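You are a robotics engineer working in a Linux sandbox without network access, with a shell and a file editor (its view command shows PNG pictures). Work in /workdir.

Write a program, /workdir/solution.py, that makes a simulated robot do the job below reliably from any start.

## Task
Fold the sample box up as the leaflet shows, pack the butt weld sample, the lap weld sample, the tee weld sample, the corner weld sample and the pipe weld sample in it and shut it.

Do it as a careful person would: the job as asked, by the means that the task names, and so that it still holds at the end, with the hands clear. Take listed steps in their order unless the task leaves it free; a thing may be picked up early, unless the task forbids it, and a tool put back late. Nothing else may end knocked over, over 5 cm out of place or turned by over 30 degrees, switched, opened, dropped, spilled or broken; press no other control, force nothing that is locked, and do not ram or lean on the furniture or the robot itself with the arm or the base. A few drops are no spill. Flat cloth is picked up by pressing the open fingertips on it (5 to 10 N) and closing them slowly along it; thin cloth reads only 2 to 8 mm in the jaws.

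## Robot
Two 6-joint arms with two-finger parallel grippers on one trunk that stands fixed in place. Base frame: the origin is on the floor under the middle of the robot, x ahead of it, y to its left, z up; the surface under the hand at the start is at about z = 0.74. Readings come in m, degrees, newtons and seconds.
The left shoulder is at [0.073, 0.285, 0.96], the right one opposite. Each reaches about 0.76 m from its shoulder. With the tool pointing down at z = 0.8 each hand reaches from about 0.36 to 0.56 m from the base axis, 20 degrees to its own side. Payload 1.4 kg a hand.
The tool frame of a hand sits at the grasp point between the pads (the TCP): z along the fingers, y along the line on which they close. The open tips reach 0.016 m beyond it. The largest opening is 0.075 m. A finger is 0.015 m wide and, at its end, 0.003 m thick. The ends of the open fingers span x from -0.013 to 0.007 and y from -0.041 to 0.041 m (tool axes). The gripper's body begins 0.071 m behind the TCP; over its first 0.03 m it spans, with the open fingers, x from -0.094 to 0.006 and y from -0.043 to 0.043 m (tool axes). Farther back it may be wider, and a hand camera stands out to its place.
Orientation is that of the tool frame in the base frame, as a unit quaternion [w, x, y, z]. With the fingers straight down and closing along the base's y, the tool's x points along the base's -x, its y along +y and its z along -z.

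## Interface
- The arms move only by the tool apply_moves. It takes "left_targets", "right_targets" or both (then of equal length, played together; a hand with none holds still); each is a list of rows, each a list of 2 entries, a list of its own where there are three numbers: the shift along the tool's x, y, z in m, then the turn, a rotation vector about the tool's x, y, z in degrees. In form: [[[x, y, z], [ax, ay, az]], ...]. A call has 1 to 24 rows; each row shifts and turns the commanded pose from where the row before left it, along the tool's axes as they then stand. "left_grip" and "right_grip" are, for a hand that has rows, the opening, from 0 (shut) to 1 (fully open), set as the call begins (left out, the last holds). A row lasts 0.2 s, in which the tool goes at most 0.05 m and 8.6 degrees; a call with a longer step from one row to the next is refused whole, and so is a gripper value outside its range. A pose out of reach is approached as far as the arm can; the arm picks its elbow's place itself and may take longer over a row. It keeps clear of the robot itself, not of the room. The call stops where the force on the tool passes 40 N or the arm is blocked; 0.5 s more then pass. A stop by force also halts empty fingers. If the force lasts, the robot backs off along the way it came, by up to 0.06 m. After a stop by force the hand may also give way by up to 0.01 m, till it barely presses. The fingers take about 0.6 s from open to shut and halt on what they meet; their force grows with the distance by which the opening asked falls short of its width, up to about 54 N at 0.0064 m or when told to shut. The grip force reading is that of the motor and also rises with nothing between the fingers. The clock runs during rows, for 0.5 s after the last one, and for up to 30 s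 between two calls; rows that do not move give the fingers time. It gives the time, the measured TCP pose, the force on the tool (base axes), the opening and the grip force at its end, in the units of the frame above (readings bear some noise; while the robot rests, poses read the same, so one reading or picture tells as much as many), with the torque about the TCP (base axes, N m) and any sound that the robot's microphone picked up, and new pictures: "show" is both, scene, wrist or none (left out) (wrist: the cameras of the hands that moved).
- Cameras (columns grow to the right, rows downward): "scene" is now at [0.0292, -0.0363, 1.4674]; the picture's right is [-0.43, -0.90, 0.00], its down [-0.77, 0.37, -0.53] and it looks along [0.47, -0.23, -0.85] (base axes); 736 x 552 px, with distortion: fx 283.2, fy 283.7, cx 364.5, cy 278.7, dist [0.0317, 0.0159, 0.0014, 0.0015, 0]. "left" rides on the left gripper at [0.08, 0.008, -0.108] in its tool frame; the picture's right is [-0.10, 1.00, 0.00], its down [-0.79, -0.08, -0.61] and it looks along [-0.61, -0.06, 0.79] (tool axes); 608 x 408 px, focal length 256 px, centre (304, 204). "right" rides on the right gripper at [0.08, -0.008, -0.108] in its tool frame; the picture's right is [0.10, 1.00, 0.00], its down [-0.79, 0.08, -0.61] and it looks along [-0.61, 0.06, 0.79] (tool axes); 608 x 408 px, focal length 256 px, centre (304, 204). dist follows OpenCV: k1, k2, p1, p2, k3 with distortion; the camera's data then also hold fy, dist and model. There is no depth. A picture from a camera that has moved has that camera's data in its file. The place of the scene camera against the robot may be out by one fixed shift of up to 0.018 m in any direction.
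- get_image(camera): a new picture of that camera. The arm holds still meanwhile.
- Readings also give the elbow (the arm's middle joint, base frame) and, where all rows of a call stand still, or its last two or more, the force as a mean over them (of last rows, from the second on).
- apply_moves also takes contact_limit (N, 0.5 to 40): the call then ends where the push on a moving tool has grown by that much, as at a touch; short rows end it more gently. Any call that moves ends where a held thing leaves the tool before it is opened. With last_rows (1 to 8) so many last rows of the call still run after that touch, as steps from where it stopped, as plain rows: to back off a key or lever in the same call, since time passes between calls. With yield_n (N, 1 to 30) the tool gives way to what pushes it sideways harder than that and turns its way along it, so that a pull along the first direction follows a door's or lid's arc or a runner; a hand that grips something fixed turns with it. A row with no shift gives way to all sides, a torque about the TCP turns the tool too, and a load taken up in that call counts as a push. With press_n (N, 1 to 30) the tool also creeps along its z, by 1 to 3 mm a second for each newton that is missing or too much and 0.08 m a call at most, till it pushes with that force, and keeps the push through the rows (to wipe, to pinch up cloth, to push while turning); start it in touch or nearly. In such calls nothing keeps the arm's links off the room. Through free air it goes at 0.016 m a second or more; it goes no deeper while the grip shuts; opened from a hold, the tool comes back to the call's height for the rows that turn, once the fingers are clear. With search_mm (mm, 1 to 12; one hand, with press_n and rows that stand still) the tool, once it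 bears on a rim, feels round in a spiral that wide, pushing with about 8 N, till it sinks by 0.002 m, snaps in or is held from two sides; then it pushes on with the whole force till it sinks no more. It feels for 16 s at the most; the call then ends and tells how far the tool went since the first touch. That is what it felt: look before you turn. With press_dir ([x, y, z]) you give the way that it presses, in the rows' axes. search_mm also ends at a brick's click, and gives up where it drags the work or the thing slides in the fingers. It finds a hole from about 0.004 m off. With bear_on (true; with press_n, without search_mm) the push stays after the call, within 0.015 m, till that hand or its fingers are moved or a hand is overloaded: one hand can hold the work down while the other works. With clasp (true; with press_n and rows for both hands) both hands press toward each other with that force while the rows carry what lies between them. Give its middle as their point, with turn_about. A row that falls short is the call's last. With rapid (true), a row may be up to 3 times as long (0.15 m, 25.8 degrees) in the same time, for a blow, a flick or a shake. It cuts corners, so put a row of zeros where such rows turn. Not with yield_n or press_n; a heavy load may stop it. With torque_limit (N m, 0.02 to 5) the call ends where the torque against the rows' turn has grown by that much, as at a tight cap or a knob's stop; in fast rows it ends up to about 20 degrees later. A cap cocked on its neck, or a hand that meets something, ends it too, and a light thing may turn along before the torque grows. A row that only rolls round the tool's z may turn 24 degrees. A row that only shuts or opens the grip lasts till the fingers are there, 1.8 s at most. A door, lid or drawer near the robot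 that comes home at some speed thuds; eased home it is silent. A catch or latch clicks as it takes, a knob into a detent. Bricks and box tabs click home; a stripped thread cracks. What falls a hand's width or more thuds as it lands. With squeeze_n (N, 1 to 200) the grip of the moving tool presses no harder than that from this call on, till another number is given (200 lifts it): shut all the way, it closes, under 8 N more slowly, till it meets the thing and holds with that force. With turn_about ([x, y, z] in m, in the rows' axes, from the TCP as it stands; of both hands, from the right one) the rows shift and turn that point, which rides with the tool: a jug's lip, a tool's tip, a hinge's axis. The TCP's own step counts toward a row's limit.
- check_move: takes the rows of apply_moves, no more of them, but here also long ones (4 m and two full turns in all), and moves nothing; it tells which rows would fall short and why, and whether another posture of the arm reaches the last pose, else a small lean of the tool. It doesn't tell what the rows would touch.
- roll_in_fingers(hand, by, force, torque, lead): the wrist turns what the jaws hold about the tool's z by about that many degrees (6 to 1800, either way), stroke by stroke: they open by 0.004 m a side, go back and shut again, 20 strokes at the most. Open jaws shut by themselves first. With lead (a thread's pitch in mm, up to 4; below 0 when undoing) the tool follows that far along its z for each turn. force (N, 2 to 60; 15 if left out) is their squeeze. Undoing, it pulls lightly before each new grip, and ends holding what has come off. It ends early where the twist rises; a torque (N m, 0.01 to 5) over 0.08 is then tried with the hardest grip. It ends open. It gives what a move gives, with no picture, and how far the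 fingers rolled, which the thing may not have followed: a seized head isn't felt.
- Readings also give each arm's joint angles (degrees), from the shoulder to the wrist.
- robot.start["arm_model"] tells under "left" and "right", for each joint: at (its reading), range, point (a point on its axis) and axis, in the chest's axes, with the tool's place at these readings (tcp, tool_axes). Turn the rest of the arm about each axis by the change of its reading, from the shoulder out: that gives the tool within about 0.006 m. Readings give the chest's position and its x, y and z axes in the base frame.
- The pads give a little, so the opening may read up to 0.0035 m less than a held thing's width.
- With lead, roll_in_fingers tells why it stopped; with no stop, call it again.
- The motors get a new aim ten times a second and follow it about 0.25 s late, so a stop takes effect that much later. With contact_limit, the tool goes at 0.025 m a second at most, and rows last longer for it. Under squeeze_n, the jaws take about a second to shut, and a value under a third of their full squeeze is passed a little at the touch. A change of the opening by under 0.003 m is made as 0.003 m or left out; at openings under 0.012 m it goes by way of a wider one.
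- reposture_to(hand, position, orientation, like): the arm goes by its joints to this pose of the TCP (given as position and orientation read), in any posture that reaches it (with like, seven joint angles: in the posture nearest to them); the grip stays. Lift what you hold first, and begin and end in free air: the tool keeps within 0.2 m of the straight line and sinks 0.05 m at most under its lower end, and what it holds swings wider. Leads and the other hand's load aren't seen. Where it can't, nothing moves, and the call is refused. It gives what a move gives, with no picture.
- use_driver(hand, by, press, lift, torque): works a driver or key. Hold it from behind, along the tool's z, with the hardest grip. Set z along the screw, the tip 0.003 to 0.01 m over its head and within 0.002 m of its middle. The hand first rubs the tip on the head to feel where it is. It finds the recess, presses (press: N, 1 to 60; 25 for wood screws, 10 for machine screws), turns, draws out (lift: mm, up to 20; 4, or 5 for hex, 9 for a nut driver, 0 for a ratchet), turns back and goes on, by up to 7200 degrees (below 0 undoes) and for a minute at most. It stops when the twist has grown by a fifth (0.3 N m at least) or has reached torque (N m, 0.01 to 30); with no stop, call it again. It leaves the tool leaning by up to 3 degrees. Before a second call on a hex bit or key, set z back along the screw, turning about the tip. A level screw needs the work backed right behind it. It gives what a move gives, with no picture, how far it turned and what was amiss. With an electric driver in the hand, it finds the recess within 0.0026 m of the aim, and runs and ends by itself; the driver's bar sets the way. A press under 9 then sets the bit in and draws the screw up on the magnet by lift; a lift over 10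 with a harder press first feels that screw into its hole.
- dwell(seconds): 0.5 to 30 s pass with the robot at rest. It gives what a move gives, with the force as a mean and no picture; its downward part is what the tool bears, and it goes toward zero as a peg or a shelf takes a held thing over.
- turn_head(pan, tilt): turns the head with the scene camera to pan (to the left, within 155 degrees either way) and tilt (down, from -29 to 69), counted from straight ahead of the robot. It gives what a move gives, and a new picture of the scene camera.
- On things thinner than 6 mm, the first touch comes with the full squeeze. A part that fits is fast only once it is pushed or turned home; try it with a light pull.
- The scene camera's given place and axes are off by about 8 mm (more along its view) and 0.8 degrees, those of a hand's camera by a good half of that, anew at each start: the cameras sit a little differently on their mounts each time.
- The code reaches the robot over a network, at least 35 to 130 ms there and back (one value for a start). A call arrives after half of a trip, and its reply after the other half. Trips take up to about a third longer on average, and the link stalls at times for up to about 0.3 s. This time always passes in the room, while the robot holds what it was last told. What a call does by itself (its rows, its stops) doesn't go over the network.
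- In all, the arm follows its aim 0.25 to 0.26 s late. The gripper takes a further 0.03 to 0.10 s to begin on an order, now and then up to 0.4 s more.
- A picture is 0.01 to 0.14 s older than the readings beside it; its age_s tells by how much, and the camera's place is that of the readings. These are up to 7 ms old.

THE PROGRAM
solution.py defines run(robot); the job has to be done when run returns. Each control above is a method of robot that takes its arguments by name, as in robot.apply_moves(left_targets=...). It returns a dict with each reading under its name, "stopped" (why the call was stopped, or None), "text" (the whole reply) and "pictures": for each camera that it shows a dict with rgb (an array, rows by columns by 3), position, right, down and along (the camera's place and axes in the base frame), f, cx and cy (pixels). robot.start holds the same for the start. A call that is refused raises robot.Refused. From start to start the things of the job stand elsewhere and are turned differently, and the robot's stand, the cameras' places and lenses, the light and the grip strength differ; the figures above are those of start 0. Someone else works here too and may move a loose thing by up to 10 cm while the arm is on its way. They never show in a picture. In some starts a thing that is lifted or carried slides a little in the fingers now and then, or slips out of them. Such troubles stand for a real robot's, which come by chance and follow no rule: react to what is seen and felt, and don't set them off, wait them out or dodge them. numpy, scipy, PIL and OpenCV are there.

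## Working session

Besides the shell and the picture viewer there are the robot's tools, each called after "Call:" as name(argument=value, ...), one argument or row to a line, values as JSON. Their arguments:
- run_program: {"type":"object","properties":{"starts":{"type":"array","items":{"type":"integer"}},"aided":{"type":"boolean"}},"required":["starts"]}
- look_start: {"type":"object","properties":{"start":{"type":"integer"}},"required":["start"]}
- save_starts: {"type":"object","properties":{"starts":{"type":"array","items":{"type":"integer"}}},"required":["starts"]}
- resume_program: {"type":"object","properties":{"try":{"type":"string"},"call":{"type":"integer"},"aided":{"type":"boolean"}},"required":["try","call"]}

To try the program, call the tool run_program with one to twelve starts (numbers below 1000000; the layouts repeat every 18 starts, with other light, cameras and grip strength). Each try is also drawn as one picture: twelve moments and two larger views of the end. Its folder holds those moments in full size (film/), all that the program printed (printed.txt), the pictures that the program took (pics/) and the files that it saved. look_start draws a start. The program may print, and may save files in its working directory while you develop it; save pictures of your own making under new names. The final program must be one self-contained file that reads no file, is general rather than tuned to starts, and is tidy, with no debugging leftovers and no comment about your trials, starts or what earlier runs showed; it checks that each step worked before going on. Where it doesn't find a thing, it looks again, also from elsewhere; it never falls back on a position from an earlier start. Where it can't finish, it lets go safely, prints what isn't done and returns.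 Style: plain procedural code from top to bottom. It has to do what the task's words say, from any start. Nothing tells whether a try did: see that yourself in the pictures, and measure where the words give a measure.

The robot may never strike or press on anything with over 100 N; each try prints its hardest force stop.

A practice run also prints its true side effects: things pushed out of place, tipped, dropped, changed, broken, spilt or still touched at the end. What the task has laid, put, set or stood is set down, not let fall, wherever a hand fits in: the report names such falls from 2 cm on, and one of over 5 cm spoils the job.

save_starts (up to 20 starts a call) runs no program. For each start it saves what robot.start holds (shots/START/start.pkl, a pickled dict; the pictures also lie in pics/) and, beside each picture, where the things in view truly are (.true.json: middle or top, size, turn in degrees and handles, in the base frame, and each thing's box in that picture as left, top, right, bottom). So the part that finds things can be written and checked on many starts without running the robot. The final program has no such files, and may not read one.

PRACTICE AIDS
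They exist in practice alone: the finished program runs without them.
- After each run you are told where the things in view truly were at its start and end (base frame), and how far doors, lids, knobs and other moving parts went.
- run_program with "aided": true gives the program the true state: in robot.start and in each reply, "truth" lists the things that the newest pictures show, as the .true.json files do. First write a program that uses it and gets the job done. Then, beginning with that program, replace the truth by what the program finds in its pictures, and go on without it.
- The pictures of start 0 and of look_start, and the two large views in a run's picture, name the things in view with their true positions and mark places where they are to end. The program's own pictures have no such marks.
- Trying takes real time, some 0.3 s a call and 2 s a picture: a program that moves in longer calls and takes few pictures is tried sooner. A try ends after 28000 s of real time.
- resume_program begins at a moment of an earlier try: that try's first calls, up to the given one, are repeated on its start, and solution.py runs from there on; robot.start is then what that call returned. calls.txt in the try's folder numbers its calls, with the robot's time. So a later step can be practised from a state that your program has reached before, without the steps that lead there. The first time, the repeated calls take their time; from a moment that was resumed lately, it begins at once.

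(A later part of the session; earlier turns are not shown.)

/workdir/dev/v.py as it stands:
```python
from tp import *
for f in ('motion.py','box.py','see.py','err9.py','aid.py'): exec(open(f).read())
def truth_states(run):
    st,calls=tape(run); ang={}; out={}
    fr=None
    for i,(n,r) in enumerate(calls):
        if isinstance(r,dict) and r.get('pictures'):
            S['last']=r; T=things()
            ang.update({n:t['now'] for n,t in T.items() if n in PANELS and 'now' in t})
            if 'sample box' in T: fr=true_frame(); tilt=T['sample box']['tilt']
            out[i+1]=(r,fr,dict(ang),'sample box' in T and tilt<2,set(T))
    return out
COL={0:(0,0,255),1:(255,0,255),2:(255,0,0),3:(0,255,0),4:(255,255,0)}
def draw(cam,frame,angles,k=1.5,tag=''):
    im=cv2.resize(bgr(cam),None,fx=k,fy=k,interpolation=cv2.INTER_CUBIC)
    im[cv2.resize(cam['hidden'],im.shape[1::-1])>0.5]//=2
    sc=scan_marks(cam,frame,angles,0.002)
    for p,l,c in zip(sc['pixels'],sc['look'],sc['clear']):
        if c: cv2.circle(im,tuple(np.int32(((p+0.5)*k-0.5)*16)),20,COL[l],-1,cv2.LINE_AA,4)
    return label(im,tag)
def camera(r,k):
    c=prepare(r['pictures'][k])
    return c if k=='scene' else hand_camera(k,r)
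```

```bash
cd /workdir/dev; cat aid.py err9.py tape.py fold.py lid.py shut.py e12.py
```

```text
def things():
    return {t["name"].replace("sample box ", "").replace("left","far").replace("right","near").replace("lid flap","flap").replace("lid wing","wing"): t for t in S["last"].get("truth", [])}


def true_frame():
    T = things()
    t = T["sample box"]
    yaw = t["yaw"] - 180
    if "lid" in T and abs(T.get("back wall", {}).get("now", 9)) < 3:
        d = np.array(T["lid"]["centre"]) - t["centre"]
        yaw = (yaw + ((np.degrees(np.arctan2(d[1], d[0])) + 90 - yaw + 180) % 360 - 180) * 0.7)
    return np.array([t["centre"][0], t["centre"][1], 0.74]), rot(UP, yaw)


def locate():
    if "sample box" in things(): S['frame']=true_frame()
    else: print('no box in view')
    S.setdefault('angles',{}).update({n:t['now'] for n,t in things().items() if n in PANELS})


def start9(robot):
    begin(robot)
    S['errors']={h:ERR9[h].copy() for h in HANDS}
    for h in HANDS: resync(h)
    locate()
    robot.turn_head(pan=0,tilt=65)


def state(tag, hands=HANDS):
    r = S["last"]
    T = things()
    out = f"[{tag}] #{S['robot'].n} t={r['time_s']}" + ''
    if "sample box" in T:
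        b = T["sample box"]
        out += f" box={np.round(1000*np.array(b['centre'])).astype(int)} yaw={b['yaw']%360-180:.0f} tilt={b['tilt']} |"
    out += " ".join(f" {n.replace('far ','F').replace('near ','N').replace(' wall','W').replace('front ear','fe').replace('back ear','be').replace('wall ','')}={t['now']:.0f}" for n, t in sorted(T.items()) if "now" in t and abs(t['now']) > 1.5 and 'case' not in n)
    for line in r["text"].split("\n"):
        if not line.startswith(("time_s", "left_", "right_", "chest", "head", "left joints allow", "right joints allow", "stops so far")):
            out += " || " + line[:110]
    o, B = S["frame"]
    for h in hands:
        p, R = true_pose(h)
        cp, cR, _ = S["aim"][h]
        tip = B.T @ (p + R @ TIP - o)
        ctip = B.T @ (cp + cR @ TIP - o)
        out += f"\n      {h[0]} tip={np.round(tip * 1000, 1)} aim={np.round(ctip * 1000)} rot={np.round(B.T @ np.degrees(Rot.from_matrix(R @ cR.T).as_rotvec()), 1)} F={np.round(B.T @ r[h + '_wrist_force'], 1)} w={r[h + '_width']} m={margin(h, cp, cR):.0f}"
    print(out)





ERR9 = {'left': np.array([0.20092, -1.07151, 0.53115, -0.00169, -1.04809, -0.65676, 0.0, 0.40148, 0.03217, 0.91496, 1.53547, 0.0, 0.00367, 0.00138, -0.00389, 0.00217, -0.00163, -0.00446, 0.43294, 0.35445, -0.06987]), 'right': np.array([-0.23992, -1.29332, 1.79474, -3.40419, 1.37025, 1.22912, -0.0, 0.45579, -0.06152, 0.73644, 1.09805, -0.0, -0.00462, -0.00235, -0.00084, 0.00194, 0.00137, 0.00263, 0.16488, 0.52129, -0.16865])}


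import pickle, copy, os


class Tape:
    """Practice only: records replies, and replays them so that a resumed try has its variables."""
    def __init__(self, robot, resume):
        self.robot, self.Refused, self.n, self.old = robot, robot.Refused, 0, []
        self.start = robot.start
        if resume:
            import sys, io
            self.out, sys.stdout = sys.stdout, io.StringIO()
            self.start, old = pickle.load(open(f"/workdir/runs/{resume[0]}/tape.pkl", "rb"))
            self.old = old[:resume[1]]
        self.calls = []

    def __getattr__(self, name):
        def call(**k):
            self.n += 1
            if self.n <= len(self.old):
                was, r = self.old[self.n - 1]
                assert was == name, (self.n, was, name)
                if self.n == len(self.old):
                    import sys
                    sys.stdout = self.out
                    print("=========== resumed at", self.n)
            else:
                try:
                    r = getattr(self.robot, name)(**k)
                except self.Refused as e:
                    r = str(e)
            self.calls.append((name, r))
            if isinstance(r, str):
                raise self.Refused(r)
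            return r
        return call


job = run


def run(robot):
    tape = Tape(robot, RESUME)
    try:
        job(tape)
    finally:
        if "DRY" not in os.environ:
            pickle.dump((tape.start, tape.calls), open("tape.pkl", "wb"))
            pickle.dump(S.get("log"), open("log.pkl", "wb"))


def on_panel(name, angles, point, heading, camera, back=0, moment=0):
    """An aim that has the panel between the jaws: the tip at a point of the flat blank (mm), the fingers along heading."""
    R, t = folded(name, angles)
    Z = np.array([cd(heading), sd(heading), 0])
    tip = np.r_[np.array(point) / 1000, CARD / 2] - back * Z
    p, tool, wrench = at(R @ tip + t, R @ Z, R @ np.cross(UP, Z) * camera)
    return p, tool, wrench + np.r_[0, 0, 0, S["frame"][1] @ R @ np.cross(crease(name)[1], UP) * moment]


def side_lean(name, tilt):
    return 0 if name == "far side" else 0.75 * max(0, tilt - 20)


def straddle(name, inside, tilt, width, press=0, z=CARD, outer=0):
    """The inner fingertip on the base, inside (m) from the crease; the outer finger beyond the side's edge."""
    hinge, out = crease(name)
    Z, X, lean = out * sd(tilt) - UP * cd(tilt), np.array([0, 1.0, 0]), side_lean(name, tilt)
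    Z, X = Z * cd(lean) - X * sd(lean), X * cd(lean) + Z * sd(lean)
    side = -np.sign(axes(Z, X)[:, 1] @ out)
    p, R, wrench = at(hinge * [1, 1, 0] - out * inside + UP * z, Z, X, [0, 0, -press], np.array([-0.002, side * (width / 2 + 0.001), 0.016]))
    return p, R, wrench + np.r_[-outer * UP, np.cross(R @ [-0.002, -side * width / 2, 0.016], -outer * UP)]


def side_grip(name, hand, angle, lean=0, back=0, moment=0):
    m, h = (1 if name == "far side" else -1), (1 if hand == "left" else -1)
    return on_panel(name, {name: angle}, (104 * m, 0), 90 + 90 * m + lean * m * h, -m * h, back, moment)


def lever_side(name):
    """Clamp the side's edge against a fingertip that bears on the base, and rock the hand to bend the side up."""
    angle, length, press, top = S["angles"][name], 0.0535, 17, 43
    inside, rise = min(0.025, 0.069 - length * cd(angle)), length * sd(angle)

    def width(tilt):
        return inside * cd(tilt) + np.sqrt(max(length ** 2 - (rise + inside * sd(tilt)) ** 2, 0)) - 0.001

    go(left=straddle(name, inside, -2, 0.075, z=0.07), grips={"left": 1}, rest=0)
    go(left=straddle(name, inside, -2, 0.075, z=0.01), step=0.02)
    go(left=straddle(name, inside, -2, 0.075, z=-0.003), step=0.005)
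    go(left=straddle(name, inside, -2, 0.075, press, z=0, outer=2), step=0.02)
    play({"left": between(S["aim"]["left"], straddle(name, inside, -2, width(0), press, outer=1), 3)}, grips={"left": 0}, squeeze_n=11, rest=3)
    play({"left": [straddle(name, inside, tilt, width(tilt), press) for tilt in np.arange(5.5, top + 1, 7.5)]}, rest=0, show='scene'); state('lever',['left'])
    opening = S["last"]["left_width"]
    if angle > 15 and opening < 0.035:
        go(left=side_grip(name, "left", 125, side_lean(name, 35)), grips={"left": 0}, squeeze_n=40, rest=3)
        return True
    drag = np.clip(0.372 - S["frame"][0][0], 0, 0.015) if name == "near side" else 0
    p, R, wrench = straddle(name, inside, top, 0.075, 3)
    go(left=(p + [drag, 0, 0], R, wrench), grips={"left": 1}, rest=1)
    go(left=[(p + [drag, 0, 0.03] + S["frame"][1] @ crease(name)[1] * 0.01, R), straddle(name, 0.015, 0, 0.075, z=0.12)], show="both"); state('away',[])
    locate()
    return False


def pinch_side(name, hand, lean=0):
    go(**{hand: side_grip(name, hand, 88, lean, 0.08)}, grips={hand: 0.8}, rest=0)
    shift = S["frame"][1] @ crease(name)[1] * 0.025 * cd(S["angles"][name])
    p, R, _ = side_grip(name, hand, 88, lean)
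    go(**{hand: (p + shift, R)}, step=0.02)
    go(**{hand: (p, R)}, grips={hand: 0}, squeeze_n=40, rest=4)


def bend_side(name, hand, top, lean, start):
    go(**{hand: [side_grip(name, hand, a, lean, moment=max(a - 90, 0) / 130) for a in np.linspace(start, top, 5)[1:]]}, show='scene'); state('over',[hand])
    S["robot"].dwell(seconds=4)
    go(**{hand: [side_grip(name, hand, a, lean) for a in np.linspace(top, 88, 4)[1:]]})


def leave_side(name, hand, place, lean=0):
    S["frame"] = frame_of(place)
    go(**{hand: side_grip(name, hand, 86, lean)}, step=0.015)
    go(**{hand: side_grip(name, hand, 86, lean)}, grips={hand: 0.45}, rest=2)
    go(**{hand: side_grip(name, hand, 86, lean, 0.085)}, show="both"); state('away',[])
    locate()


def raise_side(name):
    for _ in range(6):
        if lever_side(name):
            return
        if S["angles"][name] > 45:
            return pinch_side(name, "left")


PARK = {"left": (np.array([0.27, 0.36, 0.95]), DOWN), "right": (np.array([0.27, -0.33, 0.95]), DOWN)}


def fold_sides():
    raise_side("far side")
    bend_side("far side", "left", 146, 0, 120)
    leave_side("far side", "left", (0.375, 0.15, 0))
    raise_side("near side")
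    leave_side("near side", "left", (0.34, 0.14, 0))
    go(left=PARK["left"], rest=0)
    pinch_side("near side", "right", 33)
    bend_side("near side", "right", 144, 33, 90)
    leave_side("near side", "right", (0.335, 0.13, 0), 33)


def ear_grip(name, angle, back=0, side=87):
    m, n = (1 if "far" in name else -1), (1 if "front" in name else -1)
    camera = {"far front ear": -1, "near front ear": -1, "far back ear": 1, "near back ear": 1}[name]
    return on_panel(name, {PANELS[name][0]: side, name: angle}, (121 * m, 114 * n), 90 + 90 * m, camera, back, max(angle - 90, 0) / 300)


def press(hand, tip, z, x, force):
    go(**{hand: at(np.add(tip, [0, 0, 0.012]), z, x)}, step=0.03, rest=1)
    go(**{hand: at(np.add(tip, [0, 0, -0.002]), z, x)}, step=0.006, rest=1)
    go(**{hand: at(tip, z, x, [0, 0, -force])})


def fold_ear(name, top=145):
    first = max(S["angles"][name], 15)
    R = ear_grip(name, first)[1]
    p = ear_grip(name, S["angles"][name], 0, S["angles"][PANELS[name][0]])[0]
    go(left=(p + 0.05 * UP, R), grips={"left": 0.7}, rest=0)
    go(left=(p, R), step=0.02)
    go(left=ear_grip(name, first), grips={"left": 0}, squeeze_n=30, rest=4, show='both'); state('grip',['left'])
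    go(left=[ear_grip(name, a) for a in np.linspace(first, top, 12)[1:]], turn=8.3, show='both'); state('over',['left'])
    S["robot"].dwell(seconds=4)
    go(left=[ear_grip(name, a) for a in np.linspace(top, 88, 5)[1:]], turn=8.3, rest=1)
    go(left=ear_grip(name, 88), grips={"left": 0.3}, rest=2)
    go(left=ear_grip(name, 88, 0.06), show="both"); state('away',[])
    locate()


def fold_ears():
    Z = [0, sd(30), -cd(30)]
    go(right=at([0, -0.252, 0.1], Z, [0, -1, 0]), grips={"right": 1}, rest=0)
    press("right", [0, -0.252, 0.005], Z, [0, -1, 0], 14)
    for name in ("far back ear", "near back ear", "far front ear", "near front ear"):
        fold_ear(name)
    go(right=[at([0, -0.252, 0.04], Z, [0, -1, 0]), PARK["right"]], rest=0)


def tipped(pose, name, angle, press=0):
    """The aim carried along as the box is tipped about the crease of this wall."""
    origin, B = S["frame"]
    hinge, out = crease(name)
    turn, pivot = rot(B @ np.cross(UP, out), angle), origin + B @ hinge
    return pivot + turn @ (pose[0] - pivot), turn @ pose[1], np.r_[-press * UP, 0, 0, 0]


def tip_box(wall, name, hand, lean, along, top):
    m, h = (1 if name == "far side" else -1), (1 if hand == "left" else -1)
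    def grip(back=0, angle=88):
        return on_panel(name, {name: angle}, (110 * m, along), 90 + 90 * m + lean * m * h, -m * h, back)
    go(**{hand: grip(0.07, S["angles"][name])}, grips={hand: 0.5}, rest=0)
    go(**{hand: grip(0, S["angles"][name])}, step=0.02)
    go(**{hand: grip()}, grips={hand: 0}, squeeze_n=60, rest=4, show='scene'); state('grip',[hand])
    go(**{hand: [tipped(grip(), wall, a, 2) for a in np.linspace(0, top, 9)[1:]]}, show='both'); state('tipped',[hand])
    S["robot"].dwell(seconds=4)
    go(**{hand: [tipped(grip(), wall, a) for a in np.linspace(top, 0, 9)[1:]]}, show='scene'); state('back',[hand])
    go(**{hand: grip()}, grips={hand: 0.4}, rest=2)
    go(**{hand: grip(0.07)}, show='both'); state('away',[])
    locate()


def astride(tip, tilt, width, force=(0, 0, 0)):
    """The left hand with its jaws along v: the leading fingertip at (v, z) in mm, the fingers pointing back by tilt."""
    return at(np.r_[0, tip] / 1000, [0, -sd(tilt), -cd(tilt)], [-1, 0, 0], force, np.array([-0.002, -width / 2, 0.016]))


def on_inner_wall(front, fold, reach, tilt, width, push):
    """The leading fingertip on the inner wall's outer face, reach (mm) from the base along the card."""
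    R, t = folded("inner wall", {"front wall": front, "wall top": min(0.6 * fold, 90), "inner wall": fold - min(0.6 * fold, 90)})
    tip = R @ [0, 0.074 + reach / 1000, -0.001] + t
    return astride(1000 * tip[1:], tilt, width, push * R[:, 2] if np.isscalar(push) else push)


def near_grip(angle, back=0, press=0):
    p, R, _ = on_panel("near side", {"near side": angle}, (-0.110e3, -8), 30, -1, back)
    return p, R, np.r_[-press * UP, 0, 0, 0]


def roll_front_wall():
    a = S["angles"]["near side"]
    go(right=near_grip(a, 0.07), left=astride((190, 120), 45, 0.05), grips={"right": 0.5, "left": 0.67}, rest=0)
    go(right=near_grip(a), step=0.02)
    go(right=near_grip(91, 0, 1), grips={"right": 0}, squeeze_n=60, rest=4, show='scene'); state('grip',['right'])
    go(right=near_grip(91, 0, 6), show='scene'); state('grip',['right']); locate()
    go(left=[astride((190, 55), 45, 0.05), on_inner_wall(32, 0, 96, 45, 0.05, 0)], rest=0)
    go(left=[on_inner_wall(a, 0, 96, 45, 0.05, 1) for a in np.linspace(40, 86, 6)], step=0.015, show='both'); state('up',['left'])
    for front, fold, reach, tilt, push in ((88,25,96,35,(0,-2,-1)),(88,50,95,20,(0,-2,-2.5)),(88,75,93,5,(0,-1,-4)),(88,100,91,0,(0,0,-4)),(88,120,91,0,(0,1,-4)),(88,140,91,0,(0,2,-4)),(88,160,93,0,(0,3,-3))):
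        go(left=on_inner_wall(front, fold, reach, tilt, 0.05, push), step=0.006, turn=4, show='both'); state(f'over{fold}',['left'])
    go(left=astride((50, 11), -8, 0.05, (0, 3, 0)), step=0.005, turn=3, show='both'); state('low',['left'])
    go(left=astride((62, 11), -8, 0.016), grips={"left": 0}, squeeze_n=60, step=0.01, rest=7, show='both'); state('shut',['left'])
    go(left=astride((66, 13), 0, 0.009), step=0.005, turn=3, show='both'); state('flat',['left'])
    go(left=astride((66, 13), 0, 0.009), grips={"left": 0.125}, rest=5, show='both'); state('ease',['left'])
    go(left=astride((66, 6), 0, 0.009), step=0.002, show='both'); state('slide',['left'])
    go(left=astride((66, 8), 0, 0.009), grips={"left": 0.17}, rest=5, show='both'); state('ease2',['left'])
    go(left=astride((66, 8), 0, 0.009), grips={"left": 0.3}, rest=2, show='both'); state('open',['left'])
    go(left=astride((70.5, 110), 0, 0), show='both'); state('away',[])
    locate()
    go(right=near_grip(90), grips={"right": 0.4}, left=PARK["left"], rest=2)
    go(right=near_grip(90, 0.08), show='scene'); locate()
    peek = at([-0.02, 0.14, 0.05], [0, sd(50), -cd(50)], [0, -1, 0])
    go(right=[(peek[0] + 0.08 * UP, peek[1]), peek], show='wrist'); state('peek',['right'])
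    go(right=[(peek[0] + 0.08 * UP, peek[1]), PARK["right"]])
    Z = -UP
    go(left=at([0, 0.070, 0.09], Z, [0, 1, 0]), grips={"left": 1}, rest=0)
    press("left", [0, 0.070, 0.058], Z, [0, 1, 0], 8); S['last']=S['robot'].dwell(seconds=0.5); state('p8',['left'])
    for f in (16,28):
        go(left=at([0, 0.070, 0.056], Z, [0, 1, 0], [0, 0, -f]), show='both'); state(f'p{f}',['left'])
    go(left=[at([0, 0.070, 0.11], Z, [0, 1, 0]), PARK["left"]], show='both'); state('away',[])
    go(right=[(peek[0] + 0.08 * UP, peek[1]), peek], show='wrist'); state('peek',['right'])
    go(right=[(peek[0] + 0.08 * UP, peek[1]), PARK["right"]])
    locate()


def edge_grip(name, hand, angle, tool, reach=0.043, back=0, push=0):
    """The panel's edge between the fingertips; the panel stands at angle, the hand only at tool."""
    hinge, out = crease(name)
    m, h = (1 if name == "far side" else -1), (1 if hand == "left" else -1)
    along, Z = out * cd(angle) + UP * sd(angle), -(out * cd(tool) + UP * sd(tool))
    tip = hinge + reach * along + (0.053 - reach) * sd(angle - tool) / 2 * (out * -sd(tool) + UP * cd(tool)) - back * Z
    return at(tip, Z, [0, h, 0], -push * UP)


def flatten_side(name, hand, top=158, lean=125, squeeze=10, force=24, hold=4):
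    a = S["angles"][name]
    go(**{hand: edge_grip(name, hand, a, 90, back=0.05)}, grips={hand: 0.5}, rest=0)
    go(**{hand: edge_grip(name, hand, a, 90)}, step=0.02)
    go(**{hand: edge_grip(name, hand, a, 90)}, grips={hand: 0}, squeeze_n=squeeze, rest=5, show='scene'); state('grip',[hand])
    def on(a, load=1):
        return edge_grip(name, hand, a, np.interp(a, [90, 115, top], [90, 112, lean]), push=load * np.interp(a, [85, 100, 120, top], [0, 4, 9, force]))
    for part in ((95,105,115,125,135),(145,),(top,)):
        go(**{hand: [on(a) for a in part]}, step=0.01, show='both'); state('over',[hand])
    S["robot"].dwell(seconds=hold)
    go(**{hand: [on(a, 0.5) for a in np.linspace(top, 92, 7)[1:]]}, step=0.01, show='scene'); state('back',[hand])
    go(**{hand: on(92, 0)}, grips={hand: 0.45}, rest=2)
    go(**{hand: edge_grip(name, hand, 92, 90, back=0.05)}, show='both'); state('away',[])
    locate()


def holder(back=0, angle=89, press=0):
    p, R, _ = on_panel("near side", {"near side": angle}, (-112, 15), -32, 1, back)
    return p, R, np.r_[-press * UP, 0, 0, 0]


def bend_back_wall(top=66):
    go(left=holder(0.07), grips={"left": 0.5}, rest=0)
    go(left=holder(), step=0.02)
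    go(left=holder(), grips={"left": 0}, squeeze_n=60, rest=4, show='scene'); state('grip',['left'])
    go(left=[tipped(holder(), "back wall", a, 2) for a in np.linspace(0, top, 9)[1:]], show='both'); state('tipped',['left'])
    S["robot"].dwell(seconds=4)
    go(left=[tipped(holder(), "back wall", a) for a in np.linspace(top, 0, 9)[1:]], show='scene'); state('back',['left'])
    locate()


def carry(place):
    S["frame"] = frame_of(place)
    go(left=holder(), step=0.015, rest=1)
    go(left=holder(press=6), show='scene'); state('carried',['left'])
    locate()


def wing_grip(name, angle, back=0, wall=None):
    m = 1 if name == "far wing" else -1
    angles = {"back wall": S["angles"]["back wall"] if wall is None else wall, "lid": S["angles"]["lid"], name: angle}
    return on_panel(name, angles, (116 * m, -222), 90 + (10 if m > 0 else 0), m, back, angle / 900)


def fold_wing(name, first, top=152):
    p, R = wing_grip(name, 0)[0], wing_grip(name, first)[1]
    go(right=(p - 0.06 * R[:, 2], R), grips={"right": 0.7}, rest=0)
    go(right=(p, R), step=0.02, show='both'); state('at',['right'])
    go(right=wing_grip(name, first), grips={"right": 0}, squeeze_n=40, rest=4, show='both'); state('grip',['right'])
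    go(right=[wing_grip(name, a) for a in np.linspace(first, top, 12)[1:]], turn=8.3, show='both'); state('over',['right'])
    S["robot"].dwell(seconds=4)
    go(right=[wing_grip(name, a) for a in np.linspace(top, 90, 5)[1:]], turn=8.3, rest=1)
    go(right=wing_grip(name, 90), grips={"right": 0.3}, rest=2)
    go(right=wing_grip(name, 90, 0.08), show="both"); state('away',[])
    locate()


def flap_grip(angle, back=0):
    angles = {"back wall": S["angles"]["back wall"], "lid": S["angles"]["lid"] - angle / 8, "flap": angle}
    return on_panel("flap", angles, (0, -282), 62, 1, back, angle / 900)


def fold_flap(top=108):
    go(right=flap_grip(0, 0.07), grips={"right": 0.7}, rest=0)
    go(right=flap_grip(0), step=0.02, show='both'); state('at',['right'])
    go(right=flap_grip(0), grips={"right": 0}, squeeze_n=40, rest=4, show='both'); state('grip',['right'])
    go(right=[flap_grip(a) for a in np.linspace(0, top, 10)[1:]], turn=8.3, show='both'); state('over',['right'])
    S["robot"].dwell(seconds=4)
    go(right=[flap_grip(a) for a in np.linspace(top, 0.6 * top, 4)[1:]], turn=8.3, rest=1)
    go(right=flap_grip(0.6 * top), grips={"right": 0.4}, rest=2)
    go(right=flap_grip(0.6 * top, 0.07), show="both"); state('away',[])
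    locate()


def on_lid(wall, lid, reach, pitch, push=0, gap=0.003):
    """The right fingertips, shut, on the lid's outer face, reach (mm) from its crease."""
    R, t = folded("lid", {"back wall": wall, "lid": lid})
    return at(R @ [0, -0.1271 - reach / 1000, -gap] + t, [0, cd(pitch), -sd(pitch)], [-1, 0, 0], push * R[:, 2])


TUCK = [0.25, -sd(60), -cd(60)], [-1, 0, 0]


def on_flap(lid, flap, reach, push=0, gap=0.004, wall=90):
    R, t = folded("flap", {"back wall": wall, "lid": lid, "flap": flap})
    return at(R @ [0, -0.2651 - reach / 1000, -gap] + t, *TUCK, push * R[:, 2])


LIFT = ((14, 0, 120, 20, 0), (30, 0, 110, 22, 0.5), (50, 3, 90, 30, 1), (70, 10, 70, 40, 1), (88, 25, 62, 45, 1.5))


def on_front(v, z, press=0):
    return at([0, v / 1000, z / 1000], *TUCK, -press * UP)
def run(robot):
    start9(robot)
    go(left=at([0.0,0.0,0.15],[0,0,-1],[-1,0,0]), right=PARK['right'],grips={'left':1},show='scene'); locate()
    fold_sides()
    fold_ears()
    tip_box('front wall','far side','left',-22,30,76)
    roll_front_wall()
    for sq in (10, 18):
        go(left=astride((55, 100), 0, 0.03), grips={"left": 0.4}, rest=0)
        go(left=astride((55, 28), 0, 0.03), step=0.02)
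        go(left=astride((70, 28), 0, 0), grips={"left": 0}, squeeze_n=sq, rest=6, show='both'); state(f'sq{sq}',['left']); print(S['last']['left_finger_force'])
        go(left=astride((70, 22), 0, 0, (0, 0, -1.2 * sq)), step=0.003, show='both'); state('slide',['left'])
        go(left=astride((70, 12), 0, 0, (0, 0, -1.2 * sq)), step=0.003, show='both'); state('slide',['left'])
        p, R = true_pose('left')
        go(left=(p, R))
        go(left=(p, R), grips={"left": 0.3}, show='both'); state('open',['left'])
        go(left=astride((70, 100), 0, 0), show='both'); state('away',[]); locate()
    bend_back_wall()
    carry((0.36, 0.14, -8))
    fold_wing("far wing", 10)
    carry((0.365, 0.14, 4))
    fold_wing("near wing", 30)
    fold_flap()
    go(right=PARK['right'], show='scene'); state('end',[])
    go(left=holder(), grips={"left": 0.35}, rest=2)
    go(left=holder(0.08), show='scene'); state('free',[]); locate()
    p, R, _ = on_lid(11, 0, 165, 20)
    go(right=[(p + [0, -0.02, 0.06], R), (p, R)], left=[on_front(70, 110), on_front(68, 72)], grips={"right": 0, "left": 0}, rest=0)
    go(left=on_front(68, 54), step=0.006, rest=0)
    go(left=on_front(68, 57, 8)); state('hold',['left'])
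    go(right=[on_lid(*w) for w in LIFT], step=0.012, show='scene'); state('lift',['right'])
    for w in ((90, 40, 60, 48, 2), (90, 52, 60, 50, 2), (90, 63, 60, 55, 2)):
        go(right=on_lid(*w), step=0.006, show='scene'); state('lift',['right'])
    go(left=[on_front(70, 62), on_front(120, 70)], show='both'); state('free',[]); locate()
    assert abs(S['frame'][0][1]-0.14)<0.03
    go(right=on_lid(90, 70, 60, 55, 2), left=[on_front(120, 85), on_front(95, 83)], show='both'); state('ready',['left'])
    for v, z, f in ((78, 77, 2), (67, 70, 3), (56, 67, 4)):
        go(left=at([0, v / 1000, z / 1000], *TUCK, [0, -f, 0]), step=0.004, show='both'); state('flap',['left','right'])
    go(left=at([0, 0.057, 0.06], *TUCK, [0, -4, -1]), right=on_lid(90, 79, 60, 55, 6), step=0.003, show='both'); state('in',['left','right'])
    go(left=on_front(110, 75), step=0.01, show='both'); state('off',['right'])
    go(right=on_lid(90, 90, 60, 55, 12), step=0.004, show='both'); state('shut',['right'])
    S["robot"].dwell(seconds=5)
    go(right=on_lid(90, 90, 60, 55, 0, 0.06), step=0.01, show='both'); state('free',['right'])
    S["last"] = S["robot"].dwell(seconds=10)
    go(right=PARK["right"], left=PARK["left"], show='both'); state('end',[])
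```

```bash
cd /workdir/dev; cat see.py; cat t8.py
```

```text
# The cut edges of each panel on the flat blank (mm), with the card to their left.
CUTS = {
    "front wall": [[(92.2, 76), (92.2, 126)], [(-92.2, 126), (-92.2, 76)]],
    "back wall": [[(92.2, -126), (92.2, -76)], [(-92.2, -76), (-92.2, -126)]],
    "inner wall": [[(88, 137), (88, 181)], [(-88, 181), (-88, 137)], [(30, 183), (-30, 183)], [(65, 185.2), (36, 185.2)], [(-36, 185.2), (-65, 185.2)]],
    "flap": [[(-82, -269), (-70, -309.3), (70, -309.3), (82, -269)]]}
for name, (parent, point, out, corners) in PANELS.items():
    if name.startswith(("far", "near")):
        line = corners[1:3] if "side" in name else corners + corners[:1] if "ear" in name[4:] else corners
        line = line[1:] if "ear" in name[4:] else line
        CUTS[name] = [line if cv2.contourArea(np.float32(corners), True) > 0 else line[::-1]]
SLOTS = [[(35, 66.4), (66, 66.4)], [(-35, 66.4), (-66, 66.4)]]
CUT, FOLD, SLOT, RIM, BAND = range(5)


def list_marks():
    """Points every 6 mm along all cuts, creases and slots: their panel, place, way across the line, and kind."""
    lines = [(name, line, CUT) for name in CUTS for line in CUTS[name]] + [("base", line, SLOT) for line in SLOTS]
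    for name, (parent, point, out, corners) in PANELS.items():
        if parent:
            lines.append((name, [c for c in corners if abs(np.dot(np.subtract(c, point), out)) < 0.1], FOLD))
    marks = []
    for name, line, kind in lines:
        line = np.column_stack([np.array(line) / 1000, np.full(len(line), CARD / 2)])
        for a, b in zip(line, line[1:]):
            n = max(1, int(np.linalg.norm(b - a) / 0.006))
            marks += [(list(PANELS).index(name), a + (b - a) * s, np.cross(unit(b - a), UP), kind) for s in (np.arange(n) + 0.5) / n]
    return [np.array(column) for column in zip(*marks)]


MARK_PANEL, MARK_POINT, MARK_ACROSS, MARK_KIND = list_marks()
PARENT = np.array([list(PANELS).index(parent or "base") for parent, *_ in PANELS.values()])


def stance(frame, angles):
    """Turn and shift of every panel in the base frame."""
    R, t = (np.array(column) for column in zip(*(folded(name, angles) for name in PANELS)))
    return frame[1] @ R, frame[0] + t @ frame[1].T


def placed(panels, panel, points):
    return np.einsum("nij,nj->ni", panels[0][panel], points) + panels[1][panel]


def marks_in_view(eye, frame, angles):
    """The marks that no panel hides from the eye: panel, place on the flat blank, way along, look, and width (m)."""
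    R, t = panels = stance(frame, angles)
    P = placed(panels, MARK_PANEL, MARK_POINT)
    sight = eye - P
    e = sight / np.linalg.norm(sight, axis=1)[:, None]
    across, face, parent_face = np.einsum("nij,nj->ni", R[MARK_PANEL], MARK_ACROSS), R[MARK_PANEL, :, 2], R[PARENT[MARK_PANEL], :, 2]
    inner, facing = (face * e).sum(1), (across * e).sum(1)
    bend = np.array([angles.get(name, 0) for name in PANELS])[MARK_PANEL]
    look = np.select([(MARK_KIND == CUT) & (facing < 0.2), (MARK_KIND == FOLD) & (abs(bend) < 25)], [RIM, BAND], MARK_KIND)
    seen = np.where((look == BAND) | (look == SLOT), inner > 0.25, True)
    seen &= (look != BAND) | ~np.isin(MARK_PANEL, [list(PANELS).index(n) for n in ("wall top", "inner wall")])
    for k, (_, _, _, corners) in enumerate(PANELS.values()):
        start, way = (P - t[k]) @ R[k], sight @ R[k]
        s = (CARD / 2 - start[:, 2]) / np.where(abs(way[:, 2]) < 1e-9, 1e-9, way[:, 2])
        hit, corners = 1000 * (start + s[:, None] * way)[:, None, :2], np.array(corners, float)
        sides = np.roll(corners, -1, 0) - corners
        turns = sides[:, 0] * (hit - corners)[..., 1] - sides[:, 1] * (hit - corners)[..., 0]
        seen &= ~(((turns > 0).all(1) | (turns < 0).all(1)) & (s > 0.004) & (s < 1))
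    lift = np.where(look == CUT, 0, np.sign(inner))[:, None] * face + (look == FOLD)[:, None] * np.sign((parent_face * e).sum(1))[:, None] * parent_face
    points = MARK_POINT + np.einsum("nji,nj->ni", R[MARK_PANEL], lift) * CARD / 2
    width = np.choose(look, [CARD * facing, 0, 0.003 * abs(inner), 0, 0.005 * np.sqrt(1 - np.minimum(facing ** 2, 1))])
    return MARK_PANEL[seen], points[seen], np.cross(UP, MARK_ACROSS)[seen], look[seen], width[seen]


def prepare(picture):
    """Add the picture's log brightness, and a mask of what is neither card nor wood."""
    if "log" not in picture:
        rgb = picture["rgb"].astype(np.float32)
        warmth = cv2.GaussianBlur((rgb[..., 0] - rgb[..., 2]) / (rgb.sum(2) + 1), (0, 0), 1)
        cold = (warmth < 0.5 * np.percentile(warmth, 80)).astype(np.uint8)
        picture["log"] = np.log(rgb.mean(2) + 8)
        picture["hidden"] = cv2.dilate(cv2.morphologyEx(cold, cv2.MORPH_OPEN, np.ones((7, 7))), np.ones((5, 5))).astype(np.float32)
    return picture


def likeness(look, slope, curve):
    """How much a slope and a curvature of the log brightness resemble a mark of this look; below zero where they don't."""
    dark, edge = np.maximum(curve, 0), abs(slope)
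    return np.select([look == CUT, look == SLOT, look == BAND, look == RIM],
                     [2 * np.tanh(dark / 0.1) - 0.5, 2 * np.tanh(dark / 0.1) - 0.5, np.tanh(curve / 0.02) - 0.2, np.tanh((edge / 0.03) ** 2) - 0.3],
                     0.5 * np.tanh((edge / 0.03) ** 2) - 0.2)


def scan_marks(cam, frame, angles, reach, only=None):
    """Rate the picture across each visible mark, up to reach (m) to either side."""
    panel, points, along, look, width = marks_in_view(cam["position"], frame, angles)
    panels = stance(frame, angles)
    P = placed(panels, panel, points)
    depth = (P - cam["position"]) @ cam["along"]
    pixels = project(cam, P)
    tangent = project(cam, placed(panels, panel, points + 0.0016 * along)) - pixels
    length, scale = np.linalg.norm(tangent, axis=1), cam["f"] / np.maximum(depth, 0.01)
    keep = (depth > 0.05) & (pixels > 0).all(1) & (pixels < cam["log"].shape[::-1]).all(1) & (length > 0.0005 * scale)
    if only is not None:
        keep &= np.isin(panel, [list(PANELS).index(name) for name in only])
    panel, points, look, width, pixels, tangent, length, scale = (a[keep] for a in (panel, points, look, width, pixels, tangent, length, scale))
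    normals = tangent[:, ::-1] * [1, -1] / length[:, None]
    step = np.maximum(0.4, 0.25 * width * scale)
    n = int(min(np.max(reach * scale / step, initial=0), 120)) + 8
    grid = pixels[:, None, None] + (normals * step[:, None])[:, None, None] * np.arange(-n, n + 1)[:, None, None] + tangent[:, None, None] * np.arange(-2, 3)[:, None]
    profile = map_coordinates(cam["log"], [grid[..., 1], grid[..., 0]], order=1, mode="nearest").mean(2)
    hidden = map_coordinates(cam["hidden"], [grid[..., 2, 1], grid[..., 2, 0]], order=0, cval=1)
    rating = likeness(look[:, None], 2 * gaussian_filter1d(profile, 2, axis=1, order=1), 4 * gaussian_filter1d(profile - profile[:, n:n + 1], 2, axis=1, order=2))
    rating[gaussian_filter1d(hidden, 2, axis=1) > 0.1] = 0
    return dict(panel=panel, points=points, look=look, pixels=pixels, normals=normals, step=step, scale=scale, rating=rating,
                offsets=np.arange(-n, n + 1) * step[:, None], clear=hidden[:, n] == 0)


def best_matches(scan, reach):
    """For each mark the best place within about reach (m): panel, point, pixel, the pixel's normal and a weight."""
    rating, window = scan["rating"], np.maximum(reach * scan["scale"], 1.2)[:, None]
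    best = (rating * np.exp(-0.5 * (scan["offsets"] / window) ** 2) * (abs(scan["offsets"]) < 1.5 * window)).argmax(1).clip(1, rating.shape[1] - 2)
    rows = np.arange(len(best))
    before, peak, after = (rating[rows, best + k] for k in (-1, 0, 1))
    offset = scan["offsets"][rows, best] + scan["step"] * np.clip(0.5 * (before - after) / np.minimum(before - 2 * peak + after, -1e-6), -1, 1)
    good = (peak > 0.15) & scan["clear"]
    return [a[good] for a in (scan["panel"], scan["points"], scan["pixels"] + scan["normals"] * offset[:, None], scan["normals"], peak)]


def misses(cam, panels, match):
    return ((project(cam, placed(panels, match[0], match[1])) - match[2]) * match[3]).sum(1)


def softened(cam, panels, match, scale=1):
    miss = misses(cam, panels, match) / scale
    return np.sqrt(match[4]) * np.sign(miss) * np.sqrt(np.log1p(miss ** 2))


def nudged(frame, x):
    """The frame shifted by x[:3] (m) and turned by x[3:6] (deg)."""
    return frame[0] + x[:3], cv2.Rodrigues(np.radians(x[3:6]))[0] @ frame[1]


def slide_to_fit(cam, frame, angles, shift, turn, only=None):
    """Try all shifts and turns on the table up to these, and give the frame that suits the picture best."""
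    scan = scan_marks(cam, frame, angles, 1.4 * shift + 0.002 * turn, only)
    P = placed(stance(frame, angles), scan["panel"], scan["points"])
    moves = [[0.001, 0, 0], [0, 0.001, 0], np.cross(UP, P - frame[0]) * np.radians(1)]
    rates = np.array([((project(cam, P + move) - scan["pixels"]) * scan["normals"]).sum(1) / scan["step"] for move in moves], np.float32)
    rating = gaussian_filter1d(maximum_filter1d(scan["rating"], 5, axis=1), 1.5, axis=1)
    rating = np.pad(rating, [(0, 0), (1, 1)]).astype(np.float32)
    shifts, turns = np.arange(-1000 * shift, 1000 * shift + 0.1, 1.5), np.arange(-turn, turn + 0.1, 1)
    trials = np.stack(np.meshgrid(shifts, shifts, turns), -1).reshape(-1, 3).astype(np.float32)
    scores = np.concatenate([rating[np.arange(len(P)), np.clip(np.rint(part @ rates).astype(int) + rating.shape[1] // 2, 0, rating.shape[1] - 1)].sum(1)
                             for part in np.array_split(trials, 20)])
    x, y, yaw = trials[np.argmax(scores - 3 * ((trials / [1000 * shift, 1000 * shift, turn]) ** 2).sum(1))]
    return nudged(frame, np.array([x / 1000, y / 1000, 0, 0, 0, yaw]))


def carried_by(name):
    """The panel and all that hang on it."""
    return [name] + [n for child in PANELS if PANELS[child][0] == name for n in carried_by(child)]


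def swing_to_fit(cam, frame, angles, name, low, high):
    """The angle of this crease that suits the picture best."""
    def score(angle):
        scan = scan_marks(cam, frame, {**angles, name: angle}, 0.003, carried_by(name))
        near = np.exp(-0.5 * (scan["offsets"] / np.maximum(0.0025 * scan["scale"], 1.2)[:, None]) ** 2)
        return ((scan["rating"] + 0.5) * near - 0.5).max(1, initial=-0.5)[scan["clear"]].sum() if len(near) else 0
    return max(np.arange(low, high + 0.1, 2.5), key=score)


def refine(cam, frame, angles, spread, free, reaches):
    """Fit the frame and the free angles to the marks. Gives both, the spread of all that was fitted, and the last match."""
    spread = np.r_[spread, np.full(len(free), 6.0)]
    x = np.zeros(len(spread))

    def state(x):
        return nudged(frame, x), {**angles, **{name: angles.get(name, 0) + d for name, d in zip(free, x[6:])}}

    for reach in reaches:
        match = best_matches(scan_marks(cam, *state(x), 1.5 * reach), reach)
        fit = least_squares(lambda y: np.r_[softened(cam, stance(*state(y)), match, max(1, 300 * reach)), y / spread], x, x_scale=spread, ftol=1e-3)
        x = fit.x
    return *state(x), np.sqrt(np.diag(np.linalg.inv(fit.jac.T @ fit.jac))), match


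def agreement(cam, frame, angles, only=None):
    """The sum of the ratings right on the marks, and their mean."""
    scan = scan_marks(cam, frame, angles, 0.002, only)
    rating = np.where(abs(scan["offsets"]) <= np.maximum(0.001 * scan["scale"], 0.9)[:, None], scan["rating"], -1).max(1, initial=-1)[scan["clear"]]
    return rating.sum(), rating.sum() / (len(rating) + 5)
from v import *
import time
S['errors']=ERR9
TS=truth_states('048_start9'); rng=np.random.default_rng(0)
ims=[]
for i,k,free in ((10,'left',['far side']),(18,'left',['far side']),(31,'left',['far side']),(39,'left',['near side']),(47,'left',['near side']),(57,'left',['near side']),(67,'right',['near side']),(79,'left',['far back ear']),(87,'left',['near back ear']),(95,'left',['far front ear']),(103,'left',['near front ear']),(112,'left',['front wall']),(133,'left',['inner wall']),(164,'left',['inner wall']),(174,'right',['back wall']),(180,'right',['far wing']),(184,'right',['back wall']),(190,'right',['near wing']),(198,'right',['flap']),(210,'left',['lid']),(2,'scene',[]),(31,'scene',['far side']),(112,'scene',['front wall']),(199,'scene',['back wall']),(221,'scene',['lid'])):
    r,fr,ang,ok,seen=TS[i]; cam=camera(r,k); t0=time.time(); out=[]
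    for rep in range(3):
        f0=nudged(fr,np.r_[rng.uniform(-.01,.01,2),0,0,0,rng.uniform(-4,4)]) ; a=dict(ang)
        for n in free: a[n]=ang.get(n,0)+rng.uniform(-20,20)
        rest=[p for p in PANELS if not any(p in carried_by(n) for n in free)]
        f=slide_to_fit(cam,f0,a,0.021,6,rest)
        for n in free: a[n]=swing_to_fit(cam,f,a,n,a[n]-35,a[n]+35)
        f,a,sp,m=refine(cam,f,a,[.005,.005,.002,.7,.7,2],free,(0.003,0.002,0.0012))
        d=1000*(f[0]-fr[0]); w=np.degrees(Rot.from_matrix(f[1]@fr[1].T).as_rotvec())
        out.append(f"{d[0]:5.1f}{d[1]:5.1f}{d[2]:5.1f}{w[2]:5.1f} "+''.join(f"a{a[n]-ang.get(n,0):5.1f}" for n in free)+' q%3.0f/%.2f'%agreement(cam,f,a))
    print(f'{i:3}{k[0]}',' |'.join(out),np.round(np.r_[1000*sp[:2],sp[5:]],1),round((time.time()-t0)/3,1))
    if (i,k) in ((18,'left'),(57,'left'),(103,'left'),(180,'right')): ims.append(draw(cam,f,a,1.3,i))
sheet(ims,2,'/workdir/v/a.png')
```

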